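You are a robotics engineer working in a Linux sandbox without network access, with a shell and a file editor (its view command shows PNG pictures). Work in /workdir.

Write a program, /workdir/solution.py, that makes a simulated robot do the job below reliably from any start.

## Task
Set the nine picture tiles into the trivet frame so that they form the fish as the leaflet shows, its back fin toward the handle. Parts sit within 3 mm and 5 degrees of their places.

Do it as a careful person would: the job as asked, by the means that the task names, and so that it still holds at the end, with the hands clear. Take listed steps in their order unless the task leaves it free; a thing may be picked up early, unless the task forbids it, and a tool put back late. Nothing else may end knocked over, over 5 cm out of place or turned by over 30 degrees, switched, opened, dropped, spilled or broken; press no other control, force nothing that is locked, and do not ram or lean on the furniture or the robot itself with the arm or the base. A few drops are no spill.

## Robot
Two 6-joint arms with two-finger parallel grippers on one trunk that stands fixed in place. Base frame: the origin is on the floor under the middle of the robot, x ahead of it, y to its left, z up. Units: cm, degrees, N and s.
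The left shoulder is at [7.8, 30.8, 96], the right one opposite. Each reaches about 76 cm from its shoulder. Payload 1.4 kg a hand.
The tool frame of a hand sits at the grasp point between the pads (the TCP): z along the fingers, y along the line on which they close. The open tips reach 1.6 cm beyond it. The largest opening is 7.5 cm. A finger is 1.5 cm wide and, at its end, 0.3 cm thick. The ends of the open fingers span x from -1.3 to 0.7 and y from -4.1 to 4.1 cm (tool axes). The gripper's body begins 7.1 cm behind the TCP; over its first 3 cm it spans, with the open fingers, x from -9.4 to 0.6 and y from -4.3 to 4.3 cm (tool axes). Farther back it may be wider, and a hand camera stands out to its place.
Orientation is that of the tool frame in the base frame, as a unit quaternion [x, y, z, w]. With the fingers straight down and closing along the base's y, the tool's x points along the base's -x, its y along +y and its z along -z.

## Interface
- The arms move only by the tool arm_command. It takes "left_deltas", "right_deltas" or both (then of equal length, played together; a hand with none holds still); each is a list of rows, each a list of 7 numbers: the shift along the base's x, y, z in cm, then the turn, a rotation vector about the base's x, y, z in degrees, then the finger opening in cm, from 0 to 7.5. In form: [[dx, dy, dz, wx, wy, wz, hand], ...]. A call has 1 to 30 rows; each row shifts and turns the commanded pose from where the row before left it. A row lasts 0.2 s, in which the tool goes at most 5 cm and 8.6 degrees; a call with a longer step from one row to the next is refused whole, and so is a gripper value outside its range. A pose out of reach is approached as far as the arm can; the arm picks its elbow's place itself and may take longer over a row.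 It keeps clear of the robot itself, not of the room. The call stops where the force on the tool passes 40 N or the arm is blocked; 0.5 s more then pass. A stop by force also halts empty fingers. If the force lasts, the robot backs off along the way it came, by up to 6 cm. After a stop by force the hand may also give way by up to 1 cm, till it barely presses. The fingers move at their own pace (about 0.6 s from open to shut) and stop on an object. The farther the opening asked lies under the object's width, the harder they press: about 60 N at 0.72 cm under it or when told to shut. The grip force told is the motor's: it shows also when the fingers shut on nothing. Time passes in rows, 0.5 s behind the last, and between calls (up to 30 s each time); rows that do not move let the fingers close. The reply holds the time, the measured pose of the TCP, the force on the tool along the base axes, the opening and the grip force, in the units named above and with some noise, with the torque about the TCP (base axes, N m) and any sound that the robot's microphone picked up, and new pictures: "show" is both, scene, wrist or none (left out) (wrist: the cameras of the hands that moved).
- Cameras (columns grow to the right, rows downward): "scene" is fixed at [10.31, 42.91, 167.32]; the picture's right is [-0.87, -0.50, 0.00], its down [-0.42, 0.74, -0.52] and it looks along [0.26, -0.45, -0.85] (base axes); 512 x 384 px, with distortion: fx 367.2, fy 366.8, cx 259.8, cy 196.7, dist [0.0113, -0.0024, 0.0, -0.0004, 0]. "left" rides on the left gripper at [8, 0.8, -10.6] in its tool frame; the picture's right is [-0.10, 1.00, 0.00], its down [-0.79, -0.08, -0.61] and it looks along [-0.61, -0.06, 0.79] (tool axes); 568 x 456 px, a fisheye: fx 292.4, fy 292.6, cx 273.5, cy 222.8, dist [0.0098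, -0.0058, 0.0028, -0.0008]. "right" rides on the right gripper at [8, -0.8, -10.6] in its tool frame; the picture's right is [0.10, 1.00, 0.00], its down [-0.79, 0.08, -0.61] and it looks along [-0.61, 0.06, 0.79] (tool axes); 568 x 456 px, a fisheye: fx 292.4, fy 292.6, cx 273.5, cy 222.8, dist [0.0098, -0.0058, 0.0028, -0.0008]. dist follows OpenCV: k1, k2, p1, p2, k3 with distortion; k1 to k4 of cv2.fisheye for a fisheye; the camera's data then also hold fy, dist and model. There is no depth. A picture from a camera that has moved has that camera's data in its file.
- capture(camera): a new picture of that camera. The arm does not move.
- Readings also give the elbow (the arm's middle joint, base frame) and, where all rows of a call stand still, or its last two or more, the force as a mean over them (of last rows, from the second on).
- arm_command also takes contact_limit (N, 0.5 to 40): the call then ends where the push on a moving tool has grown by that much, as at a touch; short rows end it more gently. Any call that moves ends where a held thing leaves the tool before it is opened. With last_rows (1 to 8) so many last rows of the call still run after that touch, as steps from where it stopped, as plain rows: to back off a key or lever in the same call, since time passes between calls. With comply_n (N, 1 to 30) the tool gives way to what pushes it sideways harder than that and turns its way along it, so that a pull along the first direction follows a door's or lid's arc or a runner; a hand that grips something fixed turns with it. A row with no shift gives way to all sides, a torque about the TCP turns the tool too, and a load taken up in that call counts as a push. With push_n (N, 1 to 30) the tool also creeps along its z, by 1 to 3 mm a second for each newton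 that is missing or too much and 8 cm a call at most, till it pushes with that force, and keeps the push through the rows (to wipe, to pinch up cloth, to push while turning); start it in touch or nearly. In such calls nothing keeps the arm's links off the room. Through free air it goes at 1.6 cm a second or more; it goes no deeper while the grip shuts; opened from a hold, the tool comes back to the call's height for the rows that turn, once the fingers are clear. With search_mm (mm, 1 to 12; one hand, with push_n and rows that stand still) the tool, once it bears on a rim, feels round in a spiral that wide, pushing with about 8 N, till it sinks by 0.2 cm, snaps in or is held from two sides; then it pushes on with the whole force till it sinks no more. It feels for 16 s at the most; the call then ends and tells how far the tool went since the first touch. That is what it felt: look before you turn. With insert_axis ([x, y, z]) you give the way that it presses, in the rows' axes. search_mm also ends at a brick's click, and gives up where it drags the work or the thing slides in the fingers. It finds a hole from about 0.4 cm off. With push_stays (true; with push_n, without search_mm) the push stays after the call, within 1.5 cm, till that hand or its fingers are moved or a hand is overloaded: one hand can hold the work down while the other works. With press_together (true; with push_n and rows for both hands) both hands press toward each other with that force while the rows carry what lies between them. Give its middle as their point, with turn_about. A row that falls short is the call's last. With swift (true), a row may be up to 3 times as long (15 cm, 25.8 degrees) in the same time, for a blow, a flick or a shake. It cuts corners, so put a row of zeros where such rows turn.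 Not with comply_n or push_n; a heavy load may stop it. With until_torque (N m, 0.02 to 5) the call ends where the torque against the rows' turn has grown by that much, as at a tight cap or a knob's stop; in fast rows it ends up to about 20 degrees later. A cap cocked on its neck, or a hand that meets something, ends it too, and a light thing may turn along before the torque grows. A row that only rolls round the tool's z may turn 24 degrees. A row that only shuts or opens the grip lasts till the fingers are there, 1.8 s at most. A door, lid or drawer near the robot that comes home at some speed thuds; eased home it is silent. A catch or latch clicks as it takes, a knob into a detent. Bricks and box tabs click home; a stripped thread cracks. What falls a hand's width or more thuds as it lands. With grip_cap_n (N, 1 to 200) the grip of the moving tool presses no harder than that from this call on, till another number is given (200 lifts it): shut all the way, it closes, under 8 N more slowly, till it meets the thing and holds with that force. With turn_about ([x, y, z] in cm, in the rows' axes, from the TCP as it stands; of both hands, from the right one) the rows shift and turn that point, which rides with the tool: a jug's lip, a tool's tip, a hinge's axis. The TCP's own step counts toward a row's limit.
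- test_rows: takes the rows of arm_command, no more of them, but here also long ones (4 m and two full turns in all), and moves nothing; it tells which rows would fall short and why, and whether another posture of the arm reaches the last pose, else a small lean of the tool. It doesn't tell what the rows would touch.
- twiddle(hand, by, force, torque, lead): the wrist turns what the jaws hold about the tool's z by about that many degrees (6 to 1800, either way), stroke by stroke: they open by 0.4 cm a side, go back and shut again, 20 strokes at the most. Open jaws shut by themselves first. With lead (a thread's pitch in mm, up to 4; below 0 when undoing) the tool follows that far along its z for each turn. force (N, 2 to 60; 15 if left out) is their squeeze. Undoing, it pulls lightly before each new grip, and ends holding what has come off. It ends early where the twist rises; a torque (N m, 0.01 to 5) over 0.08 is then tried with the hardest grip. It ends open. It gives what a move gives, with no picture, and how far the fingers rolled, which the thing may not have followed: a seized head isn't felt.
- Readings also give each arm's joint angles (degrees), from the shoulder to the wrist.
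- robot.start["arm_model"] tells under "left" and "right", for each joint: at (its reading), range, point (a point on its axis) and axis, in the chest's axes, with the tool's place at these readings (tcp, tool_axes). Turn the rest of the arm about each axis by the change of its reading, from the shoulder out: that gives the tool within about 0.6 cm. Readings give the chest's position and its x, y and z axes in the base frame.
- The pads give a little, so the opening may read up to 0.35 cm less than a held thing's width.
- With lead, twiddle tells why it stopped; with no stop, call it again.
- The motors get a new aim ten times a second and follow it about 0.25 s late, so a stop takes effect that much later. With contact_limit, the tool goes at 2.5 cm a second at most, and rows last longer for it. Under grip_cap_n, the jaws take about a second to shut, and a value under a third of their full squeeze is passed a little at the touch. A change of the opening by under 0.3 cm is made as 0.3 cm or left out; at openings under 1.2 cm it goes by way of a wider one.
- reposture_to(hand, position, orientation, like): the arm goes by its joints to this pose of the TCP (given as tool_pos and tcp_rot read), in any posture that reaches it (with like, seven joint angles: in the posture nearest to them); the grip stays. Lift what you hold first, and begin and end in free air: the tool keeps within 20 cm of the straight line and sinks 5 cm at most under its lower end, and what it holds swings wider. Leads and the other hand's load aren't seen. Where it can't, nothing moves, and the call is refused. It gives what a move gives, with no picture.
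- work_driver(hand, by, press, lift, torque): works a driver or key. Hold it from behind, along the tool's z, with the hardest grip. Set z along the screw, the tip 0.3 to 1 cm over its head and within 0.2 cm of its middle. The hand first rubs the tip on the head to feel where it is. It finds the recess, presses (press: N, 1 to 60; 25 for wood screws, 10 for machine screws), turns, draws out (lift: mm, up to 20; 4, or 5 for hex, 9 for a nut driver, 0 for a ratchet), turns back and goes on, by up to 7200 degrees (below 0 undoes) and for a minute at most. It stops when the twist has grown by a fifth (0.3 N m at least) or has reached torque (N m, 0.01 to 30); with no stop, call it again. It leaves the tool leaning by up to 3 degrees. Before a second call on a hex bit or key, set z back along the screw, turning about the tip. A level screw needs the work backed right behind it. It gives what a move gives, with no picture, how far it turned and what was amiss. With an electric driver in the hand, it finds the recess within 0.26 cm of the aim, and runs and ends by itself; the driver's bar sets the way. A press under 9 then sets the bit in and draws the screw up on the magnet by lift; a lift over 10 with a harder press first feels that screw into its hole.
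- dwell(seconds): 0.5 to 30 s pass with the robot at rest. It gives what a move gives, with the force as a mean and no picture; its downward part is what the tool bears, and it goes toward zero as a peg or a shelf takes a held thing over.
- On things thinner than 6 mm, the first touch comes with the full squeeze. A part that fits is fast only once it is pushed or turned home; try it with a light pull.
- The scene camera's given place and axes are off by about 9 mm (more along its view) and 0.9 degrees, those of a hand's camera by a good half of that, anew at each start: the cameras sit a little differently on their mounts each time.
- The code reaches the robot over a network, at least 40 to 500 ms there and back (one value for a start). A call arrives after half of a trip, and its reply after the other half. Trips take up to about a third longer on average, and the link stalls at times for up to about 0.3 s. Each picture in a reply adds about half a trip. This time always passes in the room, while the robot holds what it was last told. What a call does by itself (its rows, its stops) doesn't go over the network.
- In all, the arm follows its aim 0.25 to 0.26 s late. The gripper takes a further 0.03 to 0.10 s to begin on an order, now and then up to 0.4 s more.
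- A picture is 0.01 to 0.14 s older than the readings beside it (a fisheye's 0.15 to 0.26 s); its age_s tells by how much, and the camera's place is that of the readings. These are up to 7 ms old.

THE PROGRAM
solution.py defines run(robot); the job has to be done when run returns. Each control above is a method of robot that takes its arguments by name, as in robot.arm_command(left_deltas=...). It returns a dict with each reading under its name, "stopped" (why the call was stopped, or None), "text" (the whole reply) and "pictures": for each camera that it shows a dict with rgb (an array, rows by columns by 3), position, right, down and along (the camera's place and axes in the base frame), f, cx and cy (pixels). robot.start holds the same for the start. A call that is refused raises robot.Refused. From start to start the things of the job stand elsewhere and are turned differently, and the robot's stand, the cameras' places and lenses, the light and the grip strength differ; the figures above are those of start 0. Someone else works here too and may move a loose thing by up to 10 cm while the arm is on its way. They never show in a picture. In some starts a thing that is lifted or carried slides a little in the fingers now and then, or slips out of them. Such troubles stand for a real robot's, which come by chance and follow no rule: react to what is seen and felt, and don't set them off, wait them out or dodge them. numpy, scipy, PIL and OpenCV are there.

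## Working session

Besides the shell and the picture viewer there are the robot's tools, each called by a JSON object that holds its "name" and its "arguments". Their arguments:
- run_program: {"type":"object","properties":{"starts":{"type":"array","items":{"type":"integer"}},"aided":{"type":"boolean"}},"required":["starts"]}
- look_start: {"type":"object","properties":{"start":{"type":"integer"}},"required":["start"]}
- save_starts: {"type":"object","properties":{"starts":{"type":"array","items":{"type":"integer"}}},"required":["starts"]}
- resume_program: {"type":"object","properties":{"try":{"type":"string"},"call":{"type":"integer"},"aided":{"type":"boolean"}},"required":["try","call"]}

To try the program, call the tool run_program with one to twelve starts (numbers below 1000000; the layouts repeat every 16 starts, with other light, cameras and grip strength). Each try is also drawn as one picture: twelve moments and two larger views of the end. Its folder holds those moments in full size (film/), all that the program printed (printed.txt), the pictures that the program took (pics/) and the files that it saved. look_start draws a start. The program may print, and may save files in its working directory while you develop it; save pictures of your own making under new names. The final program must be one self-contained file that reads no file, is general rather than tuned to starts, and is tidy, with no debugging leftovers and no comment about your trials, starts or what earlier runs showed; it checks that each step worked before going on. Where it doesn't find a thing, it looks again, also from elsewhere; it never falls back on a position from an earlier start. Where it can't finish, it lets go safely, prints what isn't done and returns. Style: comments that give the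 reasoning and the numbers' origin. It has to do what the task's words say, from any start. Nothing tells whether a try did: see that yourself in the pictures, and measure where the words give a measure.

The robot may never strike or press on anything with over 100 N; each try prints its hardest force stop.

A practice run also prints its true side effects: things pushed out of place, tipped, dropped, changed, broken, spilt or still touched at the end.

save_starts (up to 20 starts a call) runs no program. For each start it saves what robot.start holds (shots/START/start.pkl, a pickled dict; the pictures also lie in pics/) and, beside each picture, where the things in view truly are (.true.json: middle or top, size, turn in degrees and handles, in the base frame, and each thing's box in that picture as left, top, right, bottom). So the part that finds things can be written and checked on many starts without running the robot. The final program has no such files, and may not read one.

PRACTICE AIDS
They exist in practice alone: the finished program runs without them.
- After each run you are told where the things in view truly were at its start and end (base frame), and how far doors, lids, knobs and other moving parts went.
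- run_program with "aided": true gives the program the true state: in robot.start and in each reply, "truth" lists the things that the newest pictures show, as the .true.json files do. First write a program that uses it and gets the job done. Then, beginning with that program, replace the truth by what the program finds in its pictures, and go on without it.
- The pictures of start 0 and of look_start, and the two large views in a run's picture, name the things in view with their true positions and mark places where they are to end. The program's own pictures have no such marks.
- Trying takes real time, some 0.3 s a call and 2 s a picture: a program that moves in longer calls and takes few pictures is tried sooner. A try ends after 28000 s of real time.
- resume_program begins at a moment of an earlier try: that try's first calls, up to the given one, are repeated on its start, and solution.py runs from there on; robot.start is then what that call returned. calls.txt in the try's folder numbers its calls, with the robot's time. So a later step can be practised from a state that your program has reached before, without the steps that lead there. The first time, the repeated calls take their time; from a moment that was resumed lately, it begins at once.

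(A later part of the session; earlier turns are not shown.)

View /workdir/v/a.png

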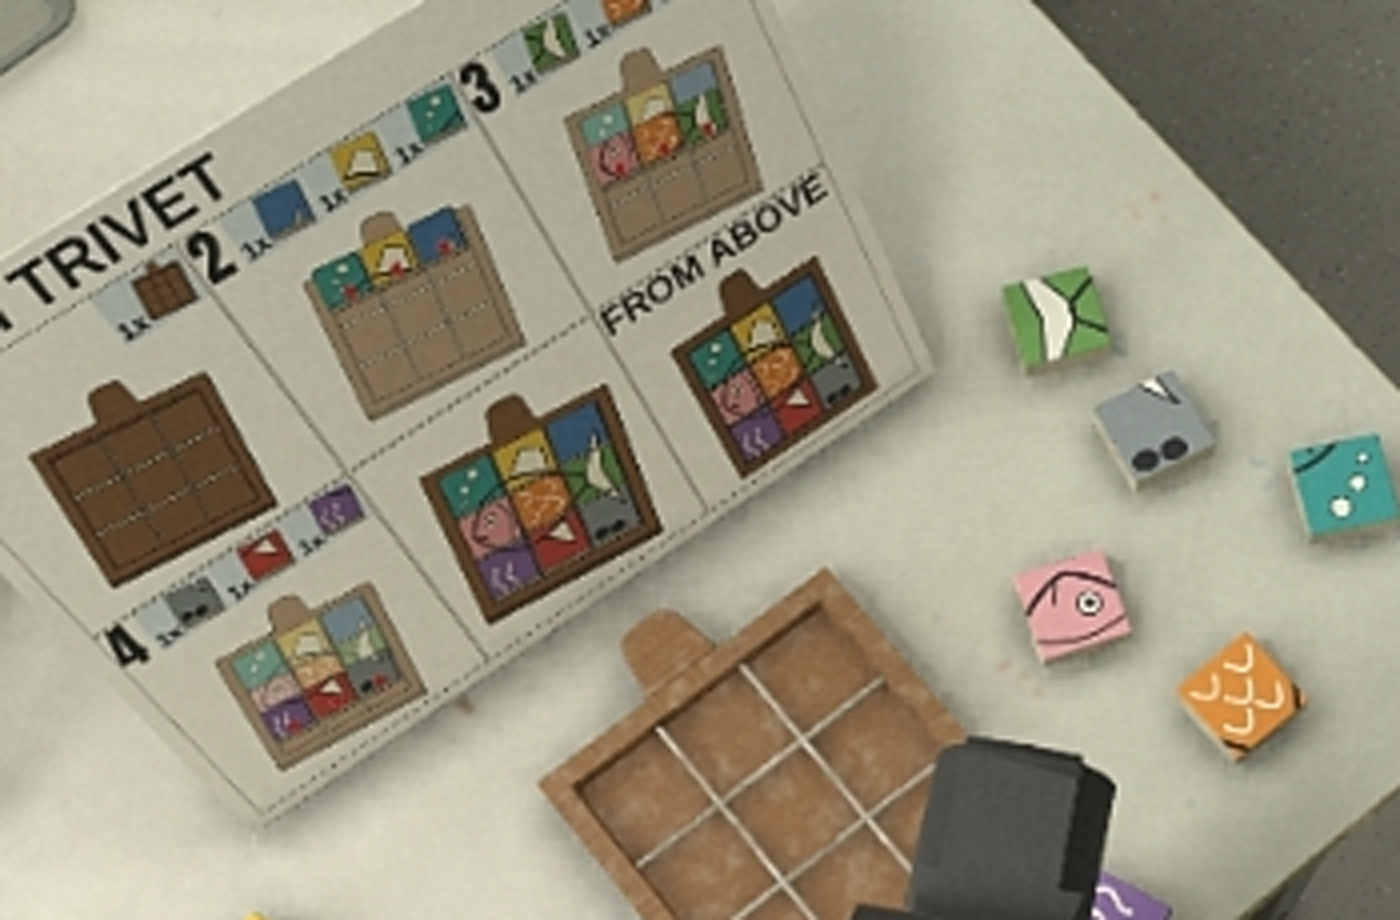

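```bash
cd /workdir
cat > solution.py <<'E'
import numpy as np, pickle
from scipy.spatial.transform import Rotation as Rot
DOWN=Rot.from_quat([0,1,0,0])
def run(robot):
    log=[]
    st=robot.start
    print(st.keys())
    print(st.get('truth'))
    last=dict(st)
    cmd={h:(np.array(st[h+'_tool_pos']),Rot.from_quat(st[h+'_tcp_rot'])) for h in('left','right')}
    def go(h,p,R,op,show='wrist',hold=2):
        p0,R0=cmd[h]
        d=np.array(p)-p0; w=(R*R0.inv()).as_rotvec(degrees=True)
        n=int(max(np.linalg.norm(d)/3,np.linalg.norm(w)/8))+1
        rows=[[*(d/n),*(w/n),op]]*n+[[0]*6+[op]]*hold
        r=robot.arm_command(**{h+'_deltas':[list(map(float,x)) for x in rows]},show=show)
        cmd[h]=(np.array(p,float),R)
        e=np.array(r[h+'_tool_pos'])-p
        print(h,p,'err',e.round(2),(Rot.from_quat(r[h+'_tcp_rot'])*R.inv()).as_rotvec(degrees=True).round(2),r[h+'_ft_force'],r[h+'_joint angles'],r['stopped'],r['t'])
        log.append(r)
        return r
    r=go('right',[30,-35,100],DOWN,7.5)
    print(r['text'])
    print({k:v for k,v in r.items() if k not in('pictures','text')})
    for p in ([40,-3,100],[45,-3,95],[48,-3,90],[48,-3,85],[43,-3,82],[43,-3,80]):
        go('left',p,DOWN,7.5)
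    go('left',[43,-3,80],DOWN,7.5)
    go('left',[43,-3,80],DOWN,4.8,hold=5)
    go('left',[43,-3,80],DOWN,2,hold=5)
    go('left',[43,-3,80],DOWN,0,hold=5)
    go('left',[43,-3,88],DOWN,7.5)
    for yaw in (-60,-120,0,60):
        go('left',[43,-3,88],Rot.from_euler('z',yaw,degrees=True)*DOWN,7.5,show='both')
    print(robot.test_rows(left_deltas=[[30,0,0,0,0,0,7.5]])['text'])
    print(robot.test_rows(left_deltas=[[0,0,0,0,0,90,7.5]]))
    pickle.dump(log,open('log.pkl','wb'))
E
```

```text
(no output)
```

{"name": "run_program", "arguments": {"starts": [1], "aided": true}}

```text
start 1: the program ran to its end; ended at 32 s after 18 calls; force stops 0; side effects: none; picture: runs/003_start1/film.png
truly, at the start (base frame, cm): teal picture tile middle [39.3, -37.0, 75.7], turned 119.0 degrees; yellow picture tile middle [50.4, 12.3, 75.7], turned -48.0 degrees; blue picture tile middle [47.7, 21.2, 75.7], turned -1.0 degrees; pink picture tile middle [51.8, -17.2, 75.7], turned 75.0 degrees; orange picture tile middle [35.1, 20.4, 75.7], turned 173.0 degrees; green picture tile middle [49.6, -29.6, 75.7], turned -78.0 degrees; purple picture tile middle [43.3, -18.0, 75.7], turned -15.0 degrees; red picture tile middle [33.1, 10.7, 75.7], turned 81.0 degrees; grey picture tile middle [34.3, -28.4, 75.7], turned -124.0 degrees; trivet frame middle [42.8, -3.0, 75.8], turned -90.0 degrees
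truly, at the end (base frame, cm): teal picture tile middle [39.3, -37.0, 75.7], turned 119.0 degrees; yellow picture tile middle [50.4, 12.3, 75.7], turned -48.0 degrees; blue picture tile middle [47.7, 21.2, 75.7], turned -1.0 degrees; pink picture tile middle [51.8, -17.2, 75.7], turned 75.0 degrees; orange picture tile middle [35.1, 20.4, 75.7], turned 173.0 degrees; green picture tile middle [49.6, -29.6, 75.7], turned -78.0 degrees; purple picture tile middle [43.3, -18.0, 75.7], turned -15.0 degrees; red picture tile middle [33.1, 10.7, 75.7], turned 81.0 degrees; grey picture tile middle [34.3, -28.4, 75.7], turned -124.0 degrees; trivet frame middle [42.8, -3.0, 75.8], turned -90.0 degrees; leaflet middle [70.1, -11.5, 88.3], turned -98.0 degrees
truly, parts that move: spares box back clip turns from 0 (shut) to 120 (open) degrees: 0 at the start, 0 to 0 on the way, 0 at the end
 None 22.4
left [43, -3, 88] err [-6.53  4.72 -1.92] [0.51 0.95 0.41] [0.3, 1.0, -1.3] [48.4, 39.4, 0.0, 78.8, 62.8, 89.6, -71.2] None 25.1
left [43, -3, 88] err [-6.63  4.55 -1.9 ] [-0.23  0.34 -0.23] [0.7, -0.5, 0.0] [39.2, 43.8, 0.0, 71.2, 65.2, 89.6, 38.9] None 29.3
left [43, -3, 88] err [-6.61  4.61 -1.94] [ 0.26  0.02 -0.25] [0.1, -1.1, 0.4] [37.1, 34.4, 0.0, 87.0, 58.8, 90.2, 96.8] None 32.0
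left hand would fall short: row 1 (row 1: joint 4 at its end (1 is at the shoulder); short by 17.1 cm and 0.0 degrees; no clear posture reaches the last pose from here)
{'stopped': None, 'text': 'left hand would fall short: row 1 (row 1: joint 6 at its end (1 is at the shoulder); short by 0.1 cm and 69.0 degrees; no clear posture reaches the last pose from here)', 'left hand would fall short': 'row 1 (row 1: joint 6 at its end (1 is at the shoulder); short by 0.1 cm and 69.0 degrees; no clear posture reaches the last pose from here)', 'truth': [{'name': 'teal picture tile', 'centre': [39.3, -37.0, 75.7], 'size': [4.8, 4.8, 1.5], 'yaw': 119.0, 'tilt': 0, 'foot_top_z': [75.0, 76.5]}, {'name': 'yellow picture tile', 'centre': [50.4, 12.3, 75.7], 'size': [4.8, 4.8, 1.5], 'yaw': -48.0, 'tilt': 0, 'foot_top_z': [75.0, 76.5]}, {'name': 'blue picture tile', 'centre': [47.7, 21.2, 75.7], 'size': [4.8, 4.8, 1.5], 'yaw': -1.0, 'tilt': 0, 'foot_top_z': [75.0, 76.5]}, {'name': 'pink picture tile', 'centre': [51.8, -17.2, 75.7], 'size': [4.8, 4.8, 1.5], 'yaw': 75.0, 'tilt': 0, 'foot_top_z': [75.0, 76.5]}, {'name': 'orange picture tile', 'centre': [35.1, 20.4, 75.7], 'size': [4.8, 4.8, 1.5], 'yaw': 173.0, 'tilt': 0, 'foot_top_z': [75.0, 76.5]}, {'name': 'green picture tile', 'centre': [49.6, -29.6, 75.7], 'size': [4.8, 4.8, 1.5], 'yaw': -78.0, 'tilt': 0, 'foot_top_z': [75.0, 76.5]}, {'name': 'purple picture tile', 'centre': [43.3, -18.0, 75.7], 'size': [4.8, 4.8, 1.5], 'yaw': -15.0, 'tilt': 0, 'foot_top_z': [75.0, 76.5]}, {'name': 'red picture tile', 'centre': [33.1, 10.7, 75.7], 'size': [4.8, 4.8, 1.5], 'yaw': 81.0, 'tilt': 0, 'foot_top_z': [75.0, 76.5]}, {'name': 'grey picture tile', 'centre': [34.3, -28.4, 75.7], 'size': [4.8, 4.8, 1.5], 'yaw': -124.0, 'tilt': 0, 'foot_top_z': [75.0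, 76.5]}, {'name': 'trivet frame', 'centre': [42.8, -3.0, 75.8], 'size': [18.1, 21.7, 1.7], 'yaw': -90.0, 'tilt': 0, 'foot_top_z': [75.0, 76.7]}, {'name': 'leaflet', 'centre': [70.1, -11.5, 88.3], 'size': [42.0, 19.3, 26.5], 'yaw': -98.0, 'tilt': 0, 'foot_top_z': [75.0, 101.5]}], 'pictures': {}}
```

```bash
cd /workdir/runs/003_start1; ls . pics | head -80; cat calls.txt | cut -c1-200; cut -c1-400 printed.txt | grep -v "^\[{" | head -60
```

```text
.:
calls.txt
film
film.png
log.pkl
pics
printed.txt
solution.py

pics:
000_left.json
000_left.png
000_right.json
000_right.png
000_scene.json
000_scene.png
001_right.json
001_right.png
002_left.json
002_left.png
003_left.json
003_left.png
004_left.json
004_left.png
006_left.json
006_left.png
007_left.json
007_left.png
008_left.json
008_left.png
009_left.json
009_left.png
011_left.json
011_left.png
012_left.json
012_left.png
013_left.json
013_left.png
015_left.json
015_left.png
016_left.json
016_left.png
016_scene.json
016_scene.png
017_left.json
017_left.png
017_scene.json
017_scene.png
018_left.json
018_left.png
018_scene.json
018_scene.png
019_left.json
019_left.png
019_scene.json
019_scene.png
1 1.9 s arm_command
2 3.3 s arm_command
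3 5.0 s arm_command
4 6.4 s arm_command
5 7.8 s arm_command
6 9.3 s arm_command
7 10.6 s arm_command
8 11.8 s arm_command
9 13.8 s arm_command
10 15.9 s arm_command
11 18.1 s arm_command
12 19.8 s arm_command
13 22.4 s arm_command
14 25.1 s arm_command
15 29.3 s arm_command
16 32.0 s arm_command
17 32.2 s test_rows
18 32.2 s test_rows
dict_keys(['stopped', 'text', 't', 'left_tool_pos', 'left_tcp_rot', 'left_ft_force', 'left_wrist_torque', 'left_opening', 'left_grip_force', 'left_joint angles', 'left_elbow', 'right_tool_pos', 'right_tcp_rot', 'right_ft_force', 'right_wrist_torque', 'right_opening', 'right_grip_force', 'right_joint angles', 'right_elbow', 'chest position', 'chest axes', 'truth', 'pictures', 'arm_model'])
right [30, -35, 100] err [-0.14  0.15  0.04] [ 0.23  0.46 -0.11] [0.7, 0.3, 0.6] [-9.8, 3.6, 0.0, 96.3, 80.5, 89.9, -9.7] None 1.9
t: 1.9
left_tool_pos: [26.53, 6.4, 96.82]
left_tcp_rot: [0.002, 1.0, -0.006, 0.001]
left_ft_force: [0.3, 0.7, 0.6]
left_mean force: [-0.34, -0.05, -0.13]
left_wrist_torque: [0.01, -0.01, 0.04]
left_opening: 7.5
left_grip_force: 0.0
left_joint angles: [43.2, 15.2, 0.0, 90.0, 74.3, 89.6, 43.0]
left_elbow: [12.48, 23.89, 121.51]
right_tool_pos: [29.86, -34.85, 100.04]
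right_tcp_rot: [0.001, 1.0, 0.002, -0.004]
right_ft_force: [0.7, 0.3, 0.6]
right_mean force: [0.46, 0.17, 0.61]
right_wrist_torque: [0.02, 0.04, -0.03]
right_opening: 7.5
right_grip_force: 0.0
right_joint angles: [-9.8, 3.6, 0.0, 96.3, 80.5, 89.9, -9.7]
right_elbow: [9.6, -30.61, 122.31]
right joints allow a turn about the tool's z of: [130.0, -110.0]
chest position: [0.01, -0.0, 96.01]
chest axes: [[1.0, 0.0, 0.0], [0.0, 1.0, 0.0], [0.0, 0.0, 1.0]]
{'stopped': None, 't': 1.9, 'left_tool_pos': [26.53, 6.4, 96.82], 'left_tcp_rot': [0.002, 1.0, -0.006, 0.001], 'left_ft_force': [0.3, 0.7, 0.6], 'left_mean force': [-0.34, -0.05, -0.13], 'left_wrist_torque': [0.01, -0.01, 0.04], 'left_opening': 7.5, 'left_grip_force': 0.0, 'left_joint angles': [43.2, 15.2, 0.0, 90.0, 74.3, 89.6, 43.0], 'left_elbow': [12.48, 23.89, 121.51], 'right_tool_pos': [29.86
left [40, -3, 100] err [-6.63  4.39 -1.61] [-0.8  -0.46  0.  ] [-2.6, 1.2, -1.2] [41.9, 36.6, 0.0, 55.1, 87.5, 89.6, 41.8] None 3.3
left [45, -3, 95] err [-6.82  4.54 -1.47] [-0.34  0.11  0.  ] [-1.0, 1.3, -0.7] [37.8, 47.0, 0.0, 48.6, 84.2, 89.7, 37.8] None 5.0
left [48, -3, 90] err [-6.64  4.45 -1.42] [-0.46 -0.11  0.  ] [1.8, -1.5, 0.6] [35.6, 55.0, 0.0, 45.4, 79.3, 89.7, 35.6] None 6.4
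left [48, -3, 85] err [-6.37  4.35 -1.24] [-0.69 -0.34  0.  ] [0.3, -1.2, 1.1] [35.5, 55.9, 0.0, 54.6, 68.7, 89.7, 35.5] None 7.8
left [43, -3, 82] err [-6.52  4.66 -1.95] [-0.23  0.23 -0.23] [1.4, -1.1, -0.2] [39.0, 48.0, 0.0, 78.0, 53.9, 89.6, 38.8] None 9.3
left [43, -3, 80] err [-6.37  4.46 -1.26] [-0.8  -0.46 -0.23] [1.7, 0.6, 1.0] [39.0, 49.1, 0.0, 79.4, 50.8, 89.6, 38.8] None 10.6
left [43, -3, 80] err [-6.37  4.5  -1.28] [-0.69 -0.34 -0.23] [0.0, 0.2, 0.4] [39.0, 49.1, 0.0, 79.3, 50.9, 89.6, 38.8] None 11.8
left [43, -3, 80] err [-6.45  4.58 -1.5 ] [-0.69 -0.34 -0.23] [-0.8, 0.2, 0.0] [39.0, 49.1, 0.0, 79.8, 50.4, 89.6, 38.8] None 13.8
left [43, -3, 80] err [-6.4   4.57 -1.51] [-0.69 -0.34 -0.11] [-1.4, -0.3, 0.1] [39.0, 49.1, 0.0, 79.8, 50.3, 89.6, 38.8] None 15.9
left [43, -3, 80] err [-6.41  4.53 -1.49] [-0.69 -0.34 -0.23] [-0.6, 0.7, 0.6] [39.0, 49.2, 0.0, 79.7, 50.5, 89.6, 38.8] None 18.1
left [43, -3, 88] err [-6.5   4.68 -2.13] [-0.34  0.23 -0.11] [-0.1, -0.4, -1.0] [38.9, 43.7, 0.0, 71.9, 64.3, 89.6, 38.9] None 19.8
left [43, -3, 88] err [-6.37  4.53 -1.62] [-0.45  0.13  0.16] [2.9, -3.1, -0.2] [44.4, 46.1, 0.0, 66.5, 67.2, 89.6, -15.5] None 22.4
left [43, -3, 88] err [-6.53  4.72 -1.92] [0.51 0.95 0.41] [0.3, 1.0, -1.3] [48.4, 39.4, 0.0, 78.8, 62.8, 89.6, -71.2] None 25.1
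left [43, -3, 88] err [-6.63  4.55 -1.9 ] [-0.23  0.34 -0.23] [0.7, -0.5, 0.0] [39.2, 43.8, 0.0, 71.2, 65.2, 89.6, 38.9] None 29.3
left [43, -3, 88] err [-6.61  4.61 -1.94] [ 0.26  0.02 -0.25] [0.1, -1.1, 0.4] [37.1, 34.4, 0.0, 87.0, 58.8, 90.2, 96.8] None 32.0
left hand would fall short: row 1 (row 1: joint 4 at its end (1 is at the shoulder); short by 17.1 cm and 0.0 degrees; no clear posture reaches the last pose from here)
{'stopped': None, 'text': 'left hand would fall short: row 1 (row 1: joint 6 at its end (1 is at the shoulder); short by 0.1 cm and 69.0 degrees; no clear posture reaches the last pose from here)', 'left hand would fall short': 'row 1 (row 1: joint 6 at its end (1 is at the shoulder); short by 0.1 cm and 69.0 degrees; no clear posture reaches the last pose from here)', 'truth': [{'name': 'teal pic
```

View /workdir/runs/003_start1/film.png

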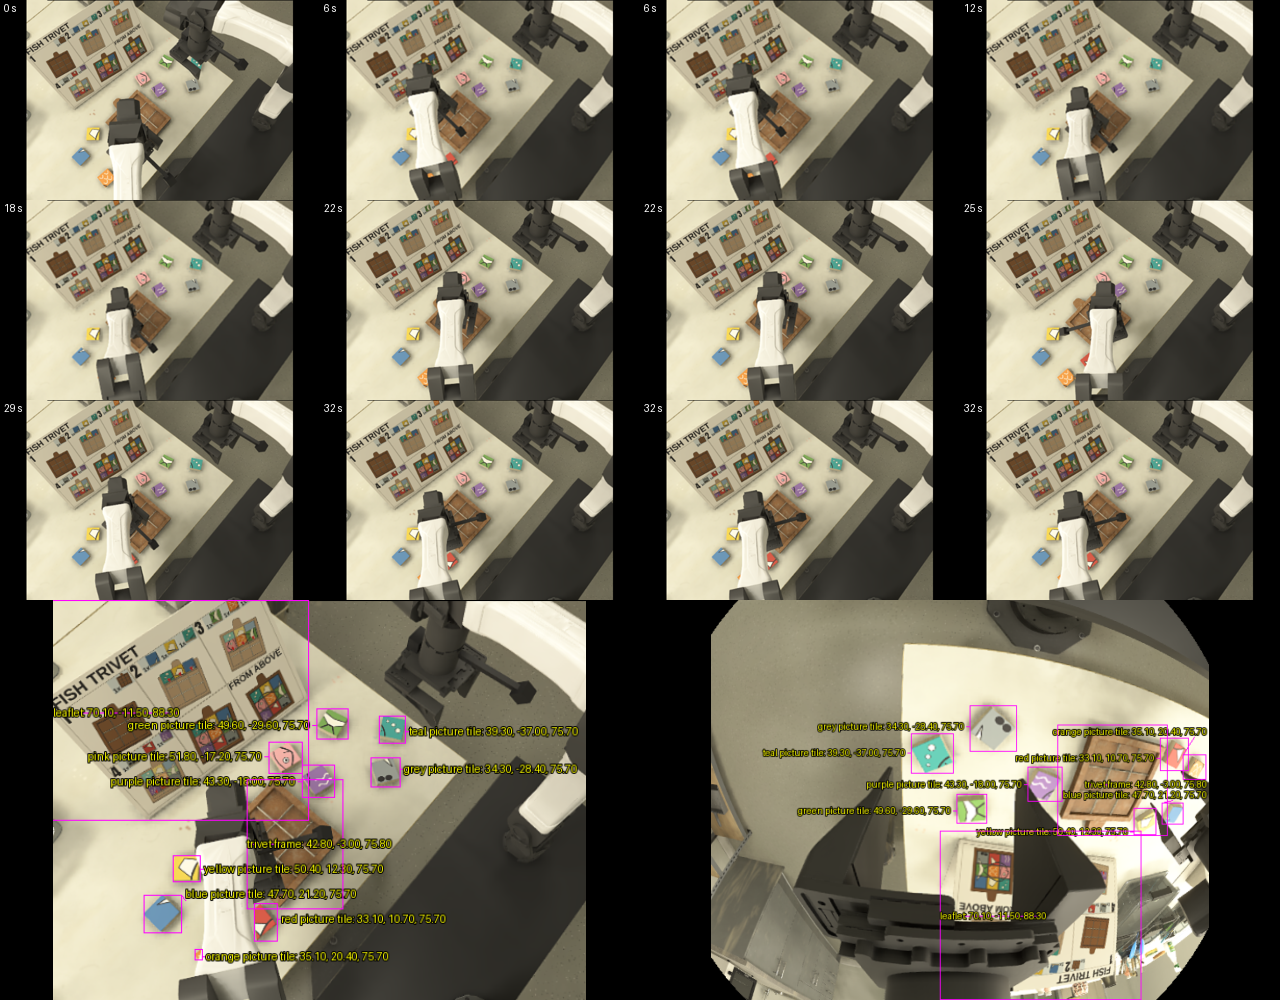

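```bash
cd /workdir/runs/003_start1/pics; python3 -c "
import cv2,numpy as np
a=[cv2.imread(f'{n:03d}_left.png') for n in (4,6,8,11,12,13)]
cv2.imwrite('/workdir/v/a.png',np.vstack([np.hstack(a[:3]),np.hstack(a[3:])]))
cv2.imwrite('/workdir/v/b.png',cv2.resize(a[1][:330],None,fx=2.5,fy=2.5,interpolation=cv2.INTER_CUBIC))
"
```

```text
(no output)
```

View /workdir/v/a.png

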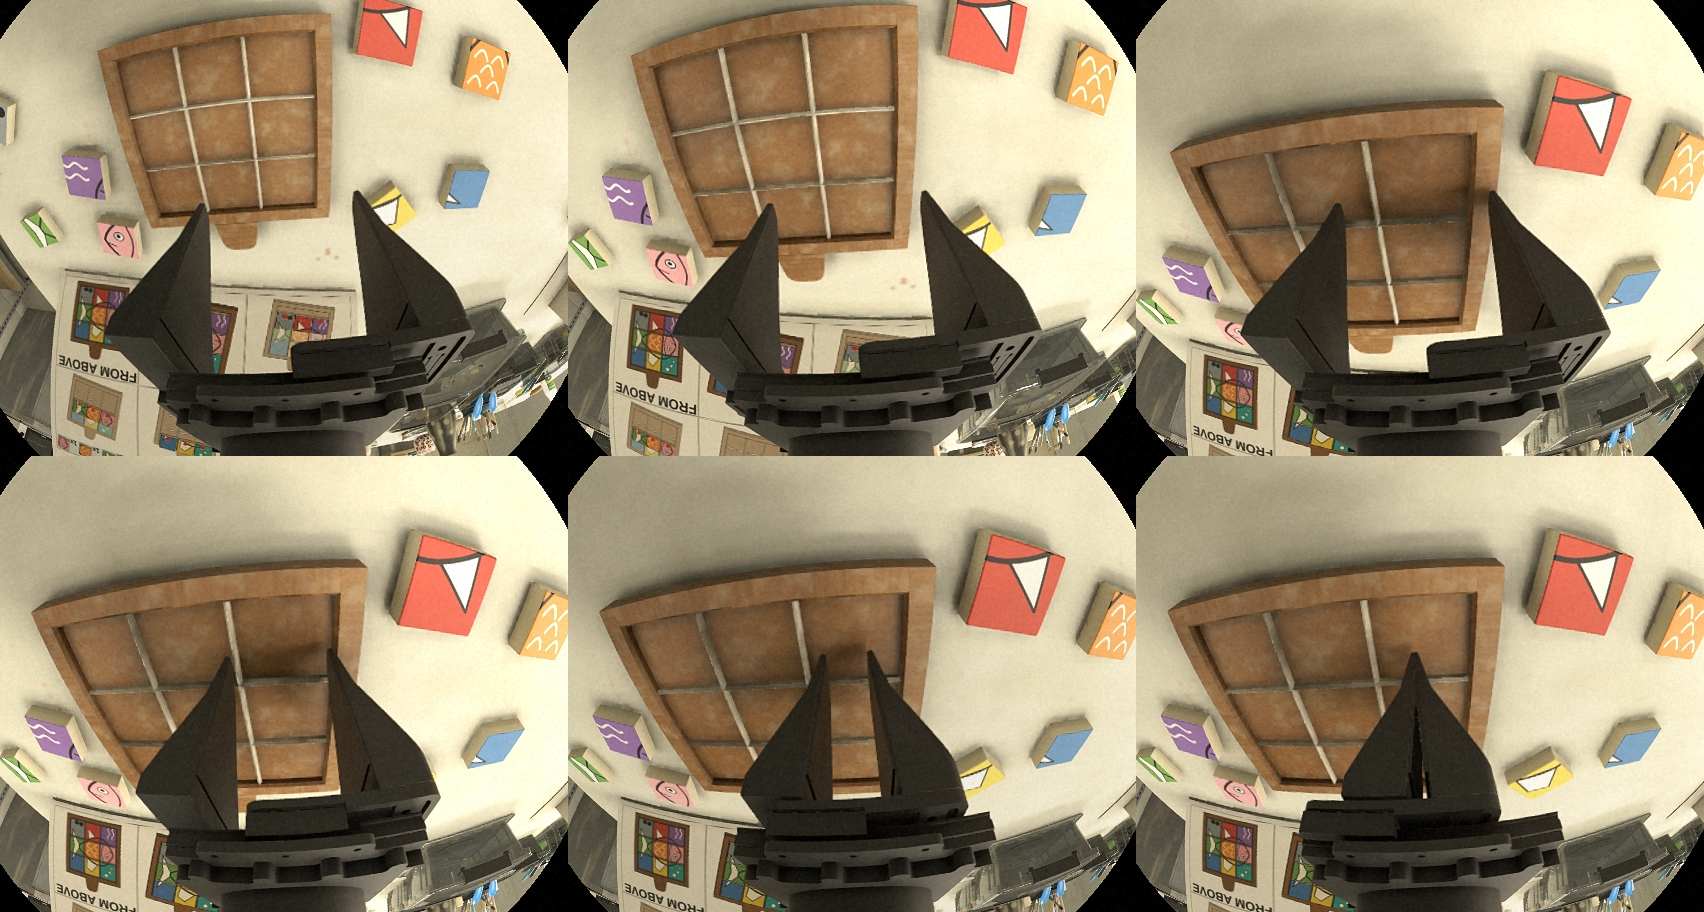

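View /workdir/v/b.png

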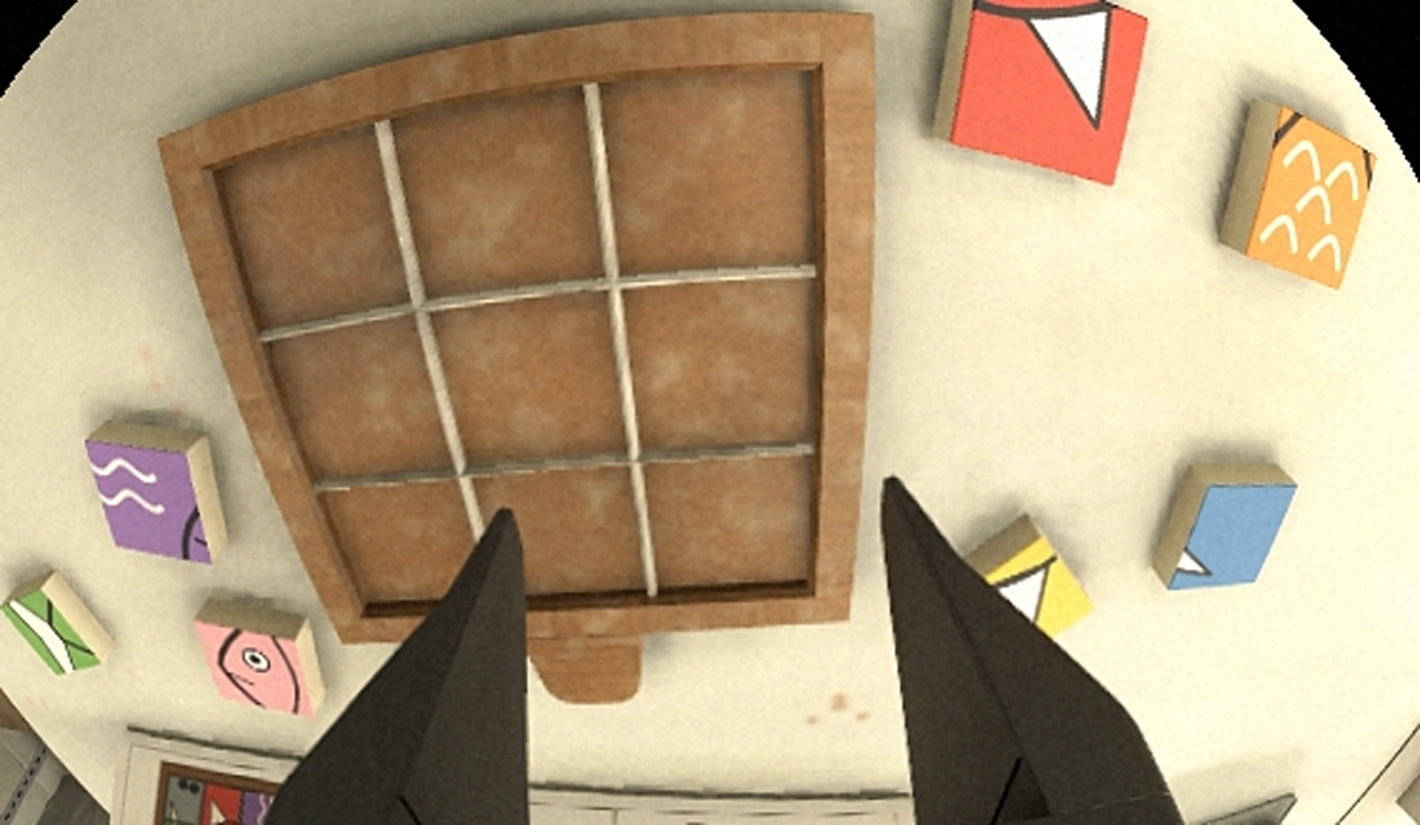

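```bash
cd /workdir; cat > kin.py <<'E'
import numpy as np
from scipy.spatial.transform import Rotation as Rot
SIDE={'left':1,'right':-1}
LOW=np.array([-148,-88,2,-88,2,-118.]); HIGH=np.array([173,118,175,88,178,118.])
def tool_rot(yaw,lean=0.0):
    return (Rot.from_euler('z',yaw,degrees=True)*Rot.from_euler('y',180-lean,degrees=True)).as_matrix()
def ik(hand,p,R):
    s=SIDE[hand]
    w=np.asarray(p)-R@np.array([4.35,0,16.7])-np.array([6,30*s,96.])
    az=np.arctan2(w[1],w[0]); c,sn=np.cos(az),np.sin(az)
    Rl=np.array([[c,sn,0],[-sn,c,0],[0,0,1]])@R
    z=Rl[:,2]
    side=np.arcsin(z[1]); pitch=np.arctan2(z[0],-z[2])
    r=np.hypot(w[0],w[1])-2.0-7.37*np.sin(pitch); h=w[2]+7.37*np.cos(pitch)
    d=np.hypot(r,h); L1,L2=26.4,25.23
    if d>L1+L2-1e-6: return None,L1+L2-d
    q2=np.pi/2-np.arctan2(h,r)-np.arccos((L1*L1+d*d-L2*L2)/(2*L1*d))
    q3=np.pi-np.arccos((L1*L1+L2*L2-d*d)/(2*L1*L2))+np.radians(13.76)
    q4=np.pi-pitch-q2-q3
    fwd=np.array([np.cos(pitch),0,np.sin(pitch)]); lat=np.cross(fwd,z)
    roll=np.arctan2(-Rl[:,0]@lat,-Rl[:,0]@fwd)
    return np.degrees([-s*az,q2,q3,q4,np.pi/2+side,roll]),L1+L2-d
def margin(hand,p,R):
    q,slack=ik(hand,p,R)
    if q is None: return -99+slack
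    return min((q-LOW).min(),(HIGH-q).min(),slack*5)
if __name__=='__main__':
    import pickle
    for r in pickle.load(open('runs/003_start1/log.pkl','rb'))[::2]:
        for h in SIDE:
            print(h,ik(h,r[h+'_tool_pos'],Rot.from_quat(r[h+'_tcp_rot']).as_matrix())[0].round(1),r[h+'_joint angles'])
    print('max reach radius vs (yaw rel. to radial, lean) at z=77.5 / 82 / 87')
    for lean in (0,5,10,15,20,25,30,40):
        row=[]
        for yaw in (0,30,45,60,90,110):
            o=[]
            for z in (77.5,82,87):
                rr=[r for r in np.arange(30,80,.25) if margin('left',[6+r,30,z],tool_rot(yaw,lean))>2]
                o.append(max(rr) if rr else 0)
            row.append('%d: %.0f/%.0f/%.0f'%(yaw,*o))
        print(lean,'  '.join(row))
E
python3 kin.py
```

```text
left [43.3 15.  90.1 74.3 89.6 43.1] [43.2, 15.2, 0.0, 90.0, 74.3, 89.6, 43.0]
right [-9.9  3.6 96.2 80.7 90.1  9.7] [-9.8, 3.6, 0.0, 96.3, 80.5, 89.9, -9.7]
left [37.8 46.9 48.8 84.2 89.7 37.8] [37.8, 47.0, 0.0, 48.6, 84.2, 89.7, 37.8]
right [-9.8  3.7 96.2 80.6 90.1  9.7] [-9.8, 3.6, 0.0, 96.3, 80.4, 89.9, -9.7]
left [35.5 55.8 54.7 68.8 89.6 35.5] [35.5, 55.9, 0.0, 54.6, 68.7, 89.7, 35.5]
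right [-9.9  3.6 96.3 80.5 90.2  9.7] [-9.8, 3.6, 0.0, 96.3, 80.4, 89.9, -9.7]
left [39.1 48.8 79.6 50.7 89.7 38.9] [39.0, 49.1, 0.0, 79.4, 50.8, 89.6, 38.8]
right [-9.9  3.6 96.3 80.5 90.2  9.8] [-9.8, 3.6, 0.0, 96.3, 80.4, 89.9, -9.7]
left [39.1 48.9 80.1 50.3 89.7 38.8] [39.0, 49.1, 0.0, 79.8, 50.4, 89.6, 38.8]
right [-9.9  3.6 96.3 80.5 90.2  9.8] [-9.8, 3.6, 0.0, 96.3, 80.4, 89.9, -9.7]
left [39.1 49.  79.8 50.4 89.7 38.8] [39.0, 49.2, 0.0, 79.7, 50.5, 89.6, 38.8]
right [-9.9  3.6 96.3 80.5 90.2  9.8] [-9.8, 3.6, 0.0, 96.3, 80.4, 89.9, -9.7]
left [ 44.3  45.9  66.7  67.2  89.6 -15.5] [44.4, 46.1, 0.0, 66.5, 67.2, 89.6, -15.5]
right [-9.9  3.6 96.3 80.5 90.2  9.8] [-9.8, 3.6, 0.0, 96.3, 80.4, 89.9, -9.7]
left [39.2 43.6 71.5 65.  89.6 39. ] [39.2, 43.8, 0.0, 71.2, 65.2, 89.6, 38.9]
right [-9.9  3.6 96.3 80.5 90.2  9.8] [-9.8, 3.6, 0.0, 96.3, 80.4, 89.9, -9.7]
max reach radius vs (yaw rel. to radial, lean) at z=77.5 / 82 / 87
0 0: 48/48/46  30: 49/48/47  45: 50/49/48  60: 50/50/48  90: 52/52/51  110: 54/54/52
5 0: 50/50/48  30: 51/50/49  45: 51/50/49  60: 52/51/50  90: 53/52/51  110: 54/53/51
10 0: 53/52/50  30: 53/52/51  45: 53/52/51  60: 53/52/51  90: 53/52/51  110: 53/52/50
15 0: 55/54/53  30: 54/54/52  45: 54/54/52  60: 54/53/52  90: 53/52/50  110: 52/51/49
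20 0: 57/56/55  30: 56/56/54  45: 56/55/54  60: 55/54/53  90: 53/52/50  110: 51/50/48
25 0: 59/58/57  30: 58/58/56  45: 57/56/55  60: 56/55/54  90: 52/52/50  110: 50/49/46
30 0: 61/60/60  30: 60/60/58  45: 59/58/57  60: 57/56/55  90: 52/52/50  110: 0/0/0
40 0: 65/65/64  30: 64/63/62  45: 62/61/60  60: 58/58/57  90: 52/51/49  110: 0/0/0
```

```bash
cd /workdir
cat > exp_base.py <<'E'
import pickle
class Rig:
    def __init__(s,robot):
        s.robot=robot; st=robot.start; s.log=[]; s.last=st
        s.cmd={h:(np.array(st[h+'_tool_pos']),Rot.from_quat(st[h+'_tcp_rot'])) for h in SIDE}
        s.truth={t['name'].split()[0]:t for t in st.get('truth',[])}
    def go(s,h,p,R,op=7.5,show='wrist',hold=2,tag='',step=3,**kw):
        R=Rot.from_matrix(R); p=np.array(p,float)
        p0,R0=s.cmd[h]
        d=p-p0; w=(R*R0.inv()).as_rotvec(degrees=True)
        n=int(max(np.linalg.norm(d)/step,np.linalg.norm(w)/8))+1
        for i in range(1,n+1):
            if margin(h,p0+d*i/n,(Rot.from_rotvec(w*i/n,degrees=True)*R0).as_matrix())<1:
                print('skip',h,p,tag); return None
        rows=[[*(d/n),*(w/n),op]]*n+[[0]*6+[op]]*hold
        r=s.robot.arm_command(**{h+'_deltas':[list(map(float,x)) for x in rows]},show=show,**kw)
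        s.cmd[h]=(p,R)
        for t in r.get('truth',[]): s.truth[t['name'].split()[0]]=t
        e=np.array(r[h+'_tool_pos'])-p
        if r['stopped'] or np.linalg.norm(e)>1.5:
            print('OFF',h,p,e.round(2),r['stopped'],tag)
        r=dict(r); r['cmd']=(p,R.as_matrix()); r['hand']=h; r['tag']=tag
        s.log.append(r); s.last=r
        return r
    def save(s): pickle.dump(s.log,open('log.pkl','wb'))
E
cat > exp1.py <<'E'
def run(robot):
    g=Rig(robot)
    g.go('right',[28,-40,96],tool_rot(0))
    g.go('left',[30,15,92],tool_rot(0))
    for hand,names in (('left',['yellow','blue','orange','red']),('right',['pink','purple','grey','teal','green'])):
        s=SIDE[hand]
        c=np.array([41,-3,0.])
        for yaw,z,off in ((0,88,6),(0,84,3),(0,80,0),(40,84,4),(-40,84,4),(-90,86,5),(-90,81,2),(-130,84,4)):
            y=np.radians(yaw*s)
            g.go(hand,c+[off*np.cos(y),off*np.sin(y),z],tool_rot(yaw*s),tag='frame',hold=3)
        g.go(hand,c+[0,0,86],tool_rot(-30*s),show='none')
        for n in names:
            c=np.array(g.truth[n]['centre']); c[2]=0
            g.go(hand,c+[0,0,85],tool_rot(0),show='none')
            for yaw,lean,z,off in ((0,0,80,3.5),(-60,0,80,3.5),(50,0,80,3.5),(0,-15,80,2)):
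                y=np.radians(yaw*s)
                g.go(hand,c+[off*np.cos(y),off*np.sin(y),z],tool_rot(yaw*s,lean),tag=n,hold=3)
            g.go(hand,c+[0,0,85],tool_rot(0),show='none')
        g.go(hand,[28,30*s,92],tool_rot(0),show='none')
    # friction: small steps
    h='left'; p=np.array([45,5,84.]); R=tool_rot(0)
    g.go(h,p,R,show='none',tag='fr')
    for ax in range(3):
        for d in [0.1]*8+[-0.1]*12+[0.1]*4:
            p=p+np.eye(3)[ax]*d
            g.go(h,p,R,show='none',hold=1,tag='fr')
    g.save()
E
(sed '/^if __name__/,$d' kin.py; cat exp_base.py exp1.py) > solution.py
```

```text
(no output)
```

{"name": "run_program", "arguments": {"starts": [1], "aided": true}}

```text
start 1: the program ran to its end; ended at 217 s after 128 calls; force stops 0; side effects: none; picture: runs/004_start1/film.png
truly, at the start (base frame, cm): teal picture tile middle [39.3, -37.0, 75.7], turned 119.0 degrees; yellow picture tile middle [50.4, 12.3, 75.7], turned -48.0 degrees; blue picture tile middle [47.7, 21.2, 75.7], turned -1.0 degrees; pink picture tile middle [51.8, -17.2, 75.7], turned 75.0 degrees; orange picture tile middle [35.1, 20.4, 75.7], turned 173.0 degrees; green picture tile middle [49.6, -29.6, 75.7], turned -78.0 degrees; purple picture tile middle [43.3, -18.0, 75.7], turned -15.0 degrees; red picture tile middle [33.1, 10.7, 75.7], turned 81.0 degrees; grey picture tile middle [34.3, -28.4, 75.7], turned -124.0 degrees; trivet frame middle [42.8, -3.0, 75.8], turned -90.0 degrees
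truly, at the end (base frame, cm): teal picture tile middle [39.3, -37.0, 75.7], turned 119.0 degrees; yellow picture tile middle [50.4, 12.3, 75.7], turned -48.0 degrees; blue picture tile middle [47.7, 21.2, 75.7], turned -1.0 degrees; pink picture tile middle [51.8, -17.2, 75.7], turned 75.0 degrees; orange picture tile middle [35.1, 20.4, 75.7], turned 173.0 degrees; green picture tile middle [49.6, -29.6, 75.7], turned -78.0 degrees; purple picture tile middle [43.3, -18.0, 75.7], turned -15.0 degrees; red picture tile middle [33.1, 10.7, 75.7], turned 81.0 degrees; grey picture tile middle [34.3, -28.4, 75.7], turned -124.0 degrees; trivet frame middle [42.8, -3.0, 75.8], turned -90.0 degrees; leaflet middle [70.5, -11.6, 88.3], turned -97.0 degrees; spares box back clip middle [71.9, 32.0, 83.6], turned to 0.0 degrees (shut 0.0, open 120.0); black kidney rib middle [79.0, 32.0, 76.3]
truly, parts that move: spares box back clip turns from 0 (shut) to 120 (open) degrees: 0 at the start, 0 to 0 on the way, 0 at the end
skip left [47. -3. 88.] frame
skip left [44. -3. 84.] frame
skip left [44.06417777 -5.57115044 84.        ] frame
skip left [41. -8. 86.] frame
skip left [41. -5. 81.] frame
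skip left [38.42884956 -6.06417777 84.        ] frame
skip left [41. -3. 86.] 
skip left [50.4 12.3 85. ] 
skip left [53.9 12.3 80. ] yellow
skip left [52.15        9.26891109 80.        ] yellow
skip left [52.4 12.3 80. ] yellow
skip left [50.4 12.3 85. ] 
skip left [49.7 21.2 80. ] blue
skip right [47. -3. 88.] frame
skip right [44.06417777 -0.42884956 84.        ] frame
skip right [ 51.8 -17.2  85. ] 
skip right [ 55.3 -17.2  80. ] pink
skip right [ 53.55       -14.16891109  80.        ] pink
skip right [ 53.8 -17.2  80. ] pink
skip right [ 51.8 -17.2  85. ] 
skip right [ 51.6 -29.6  80. ] green
```

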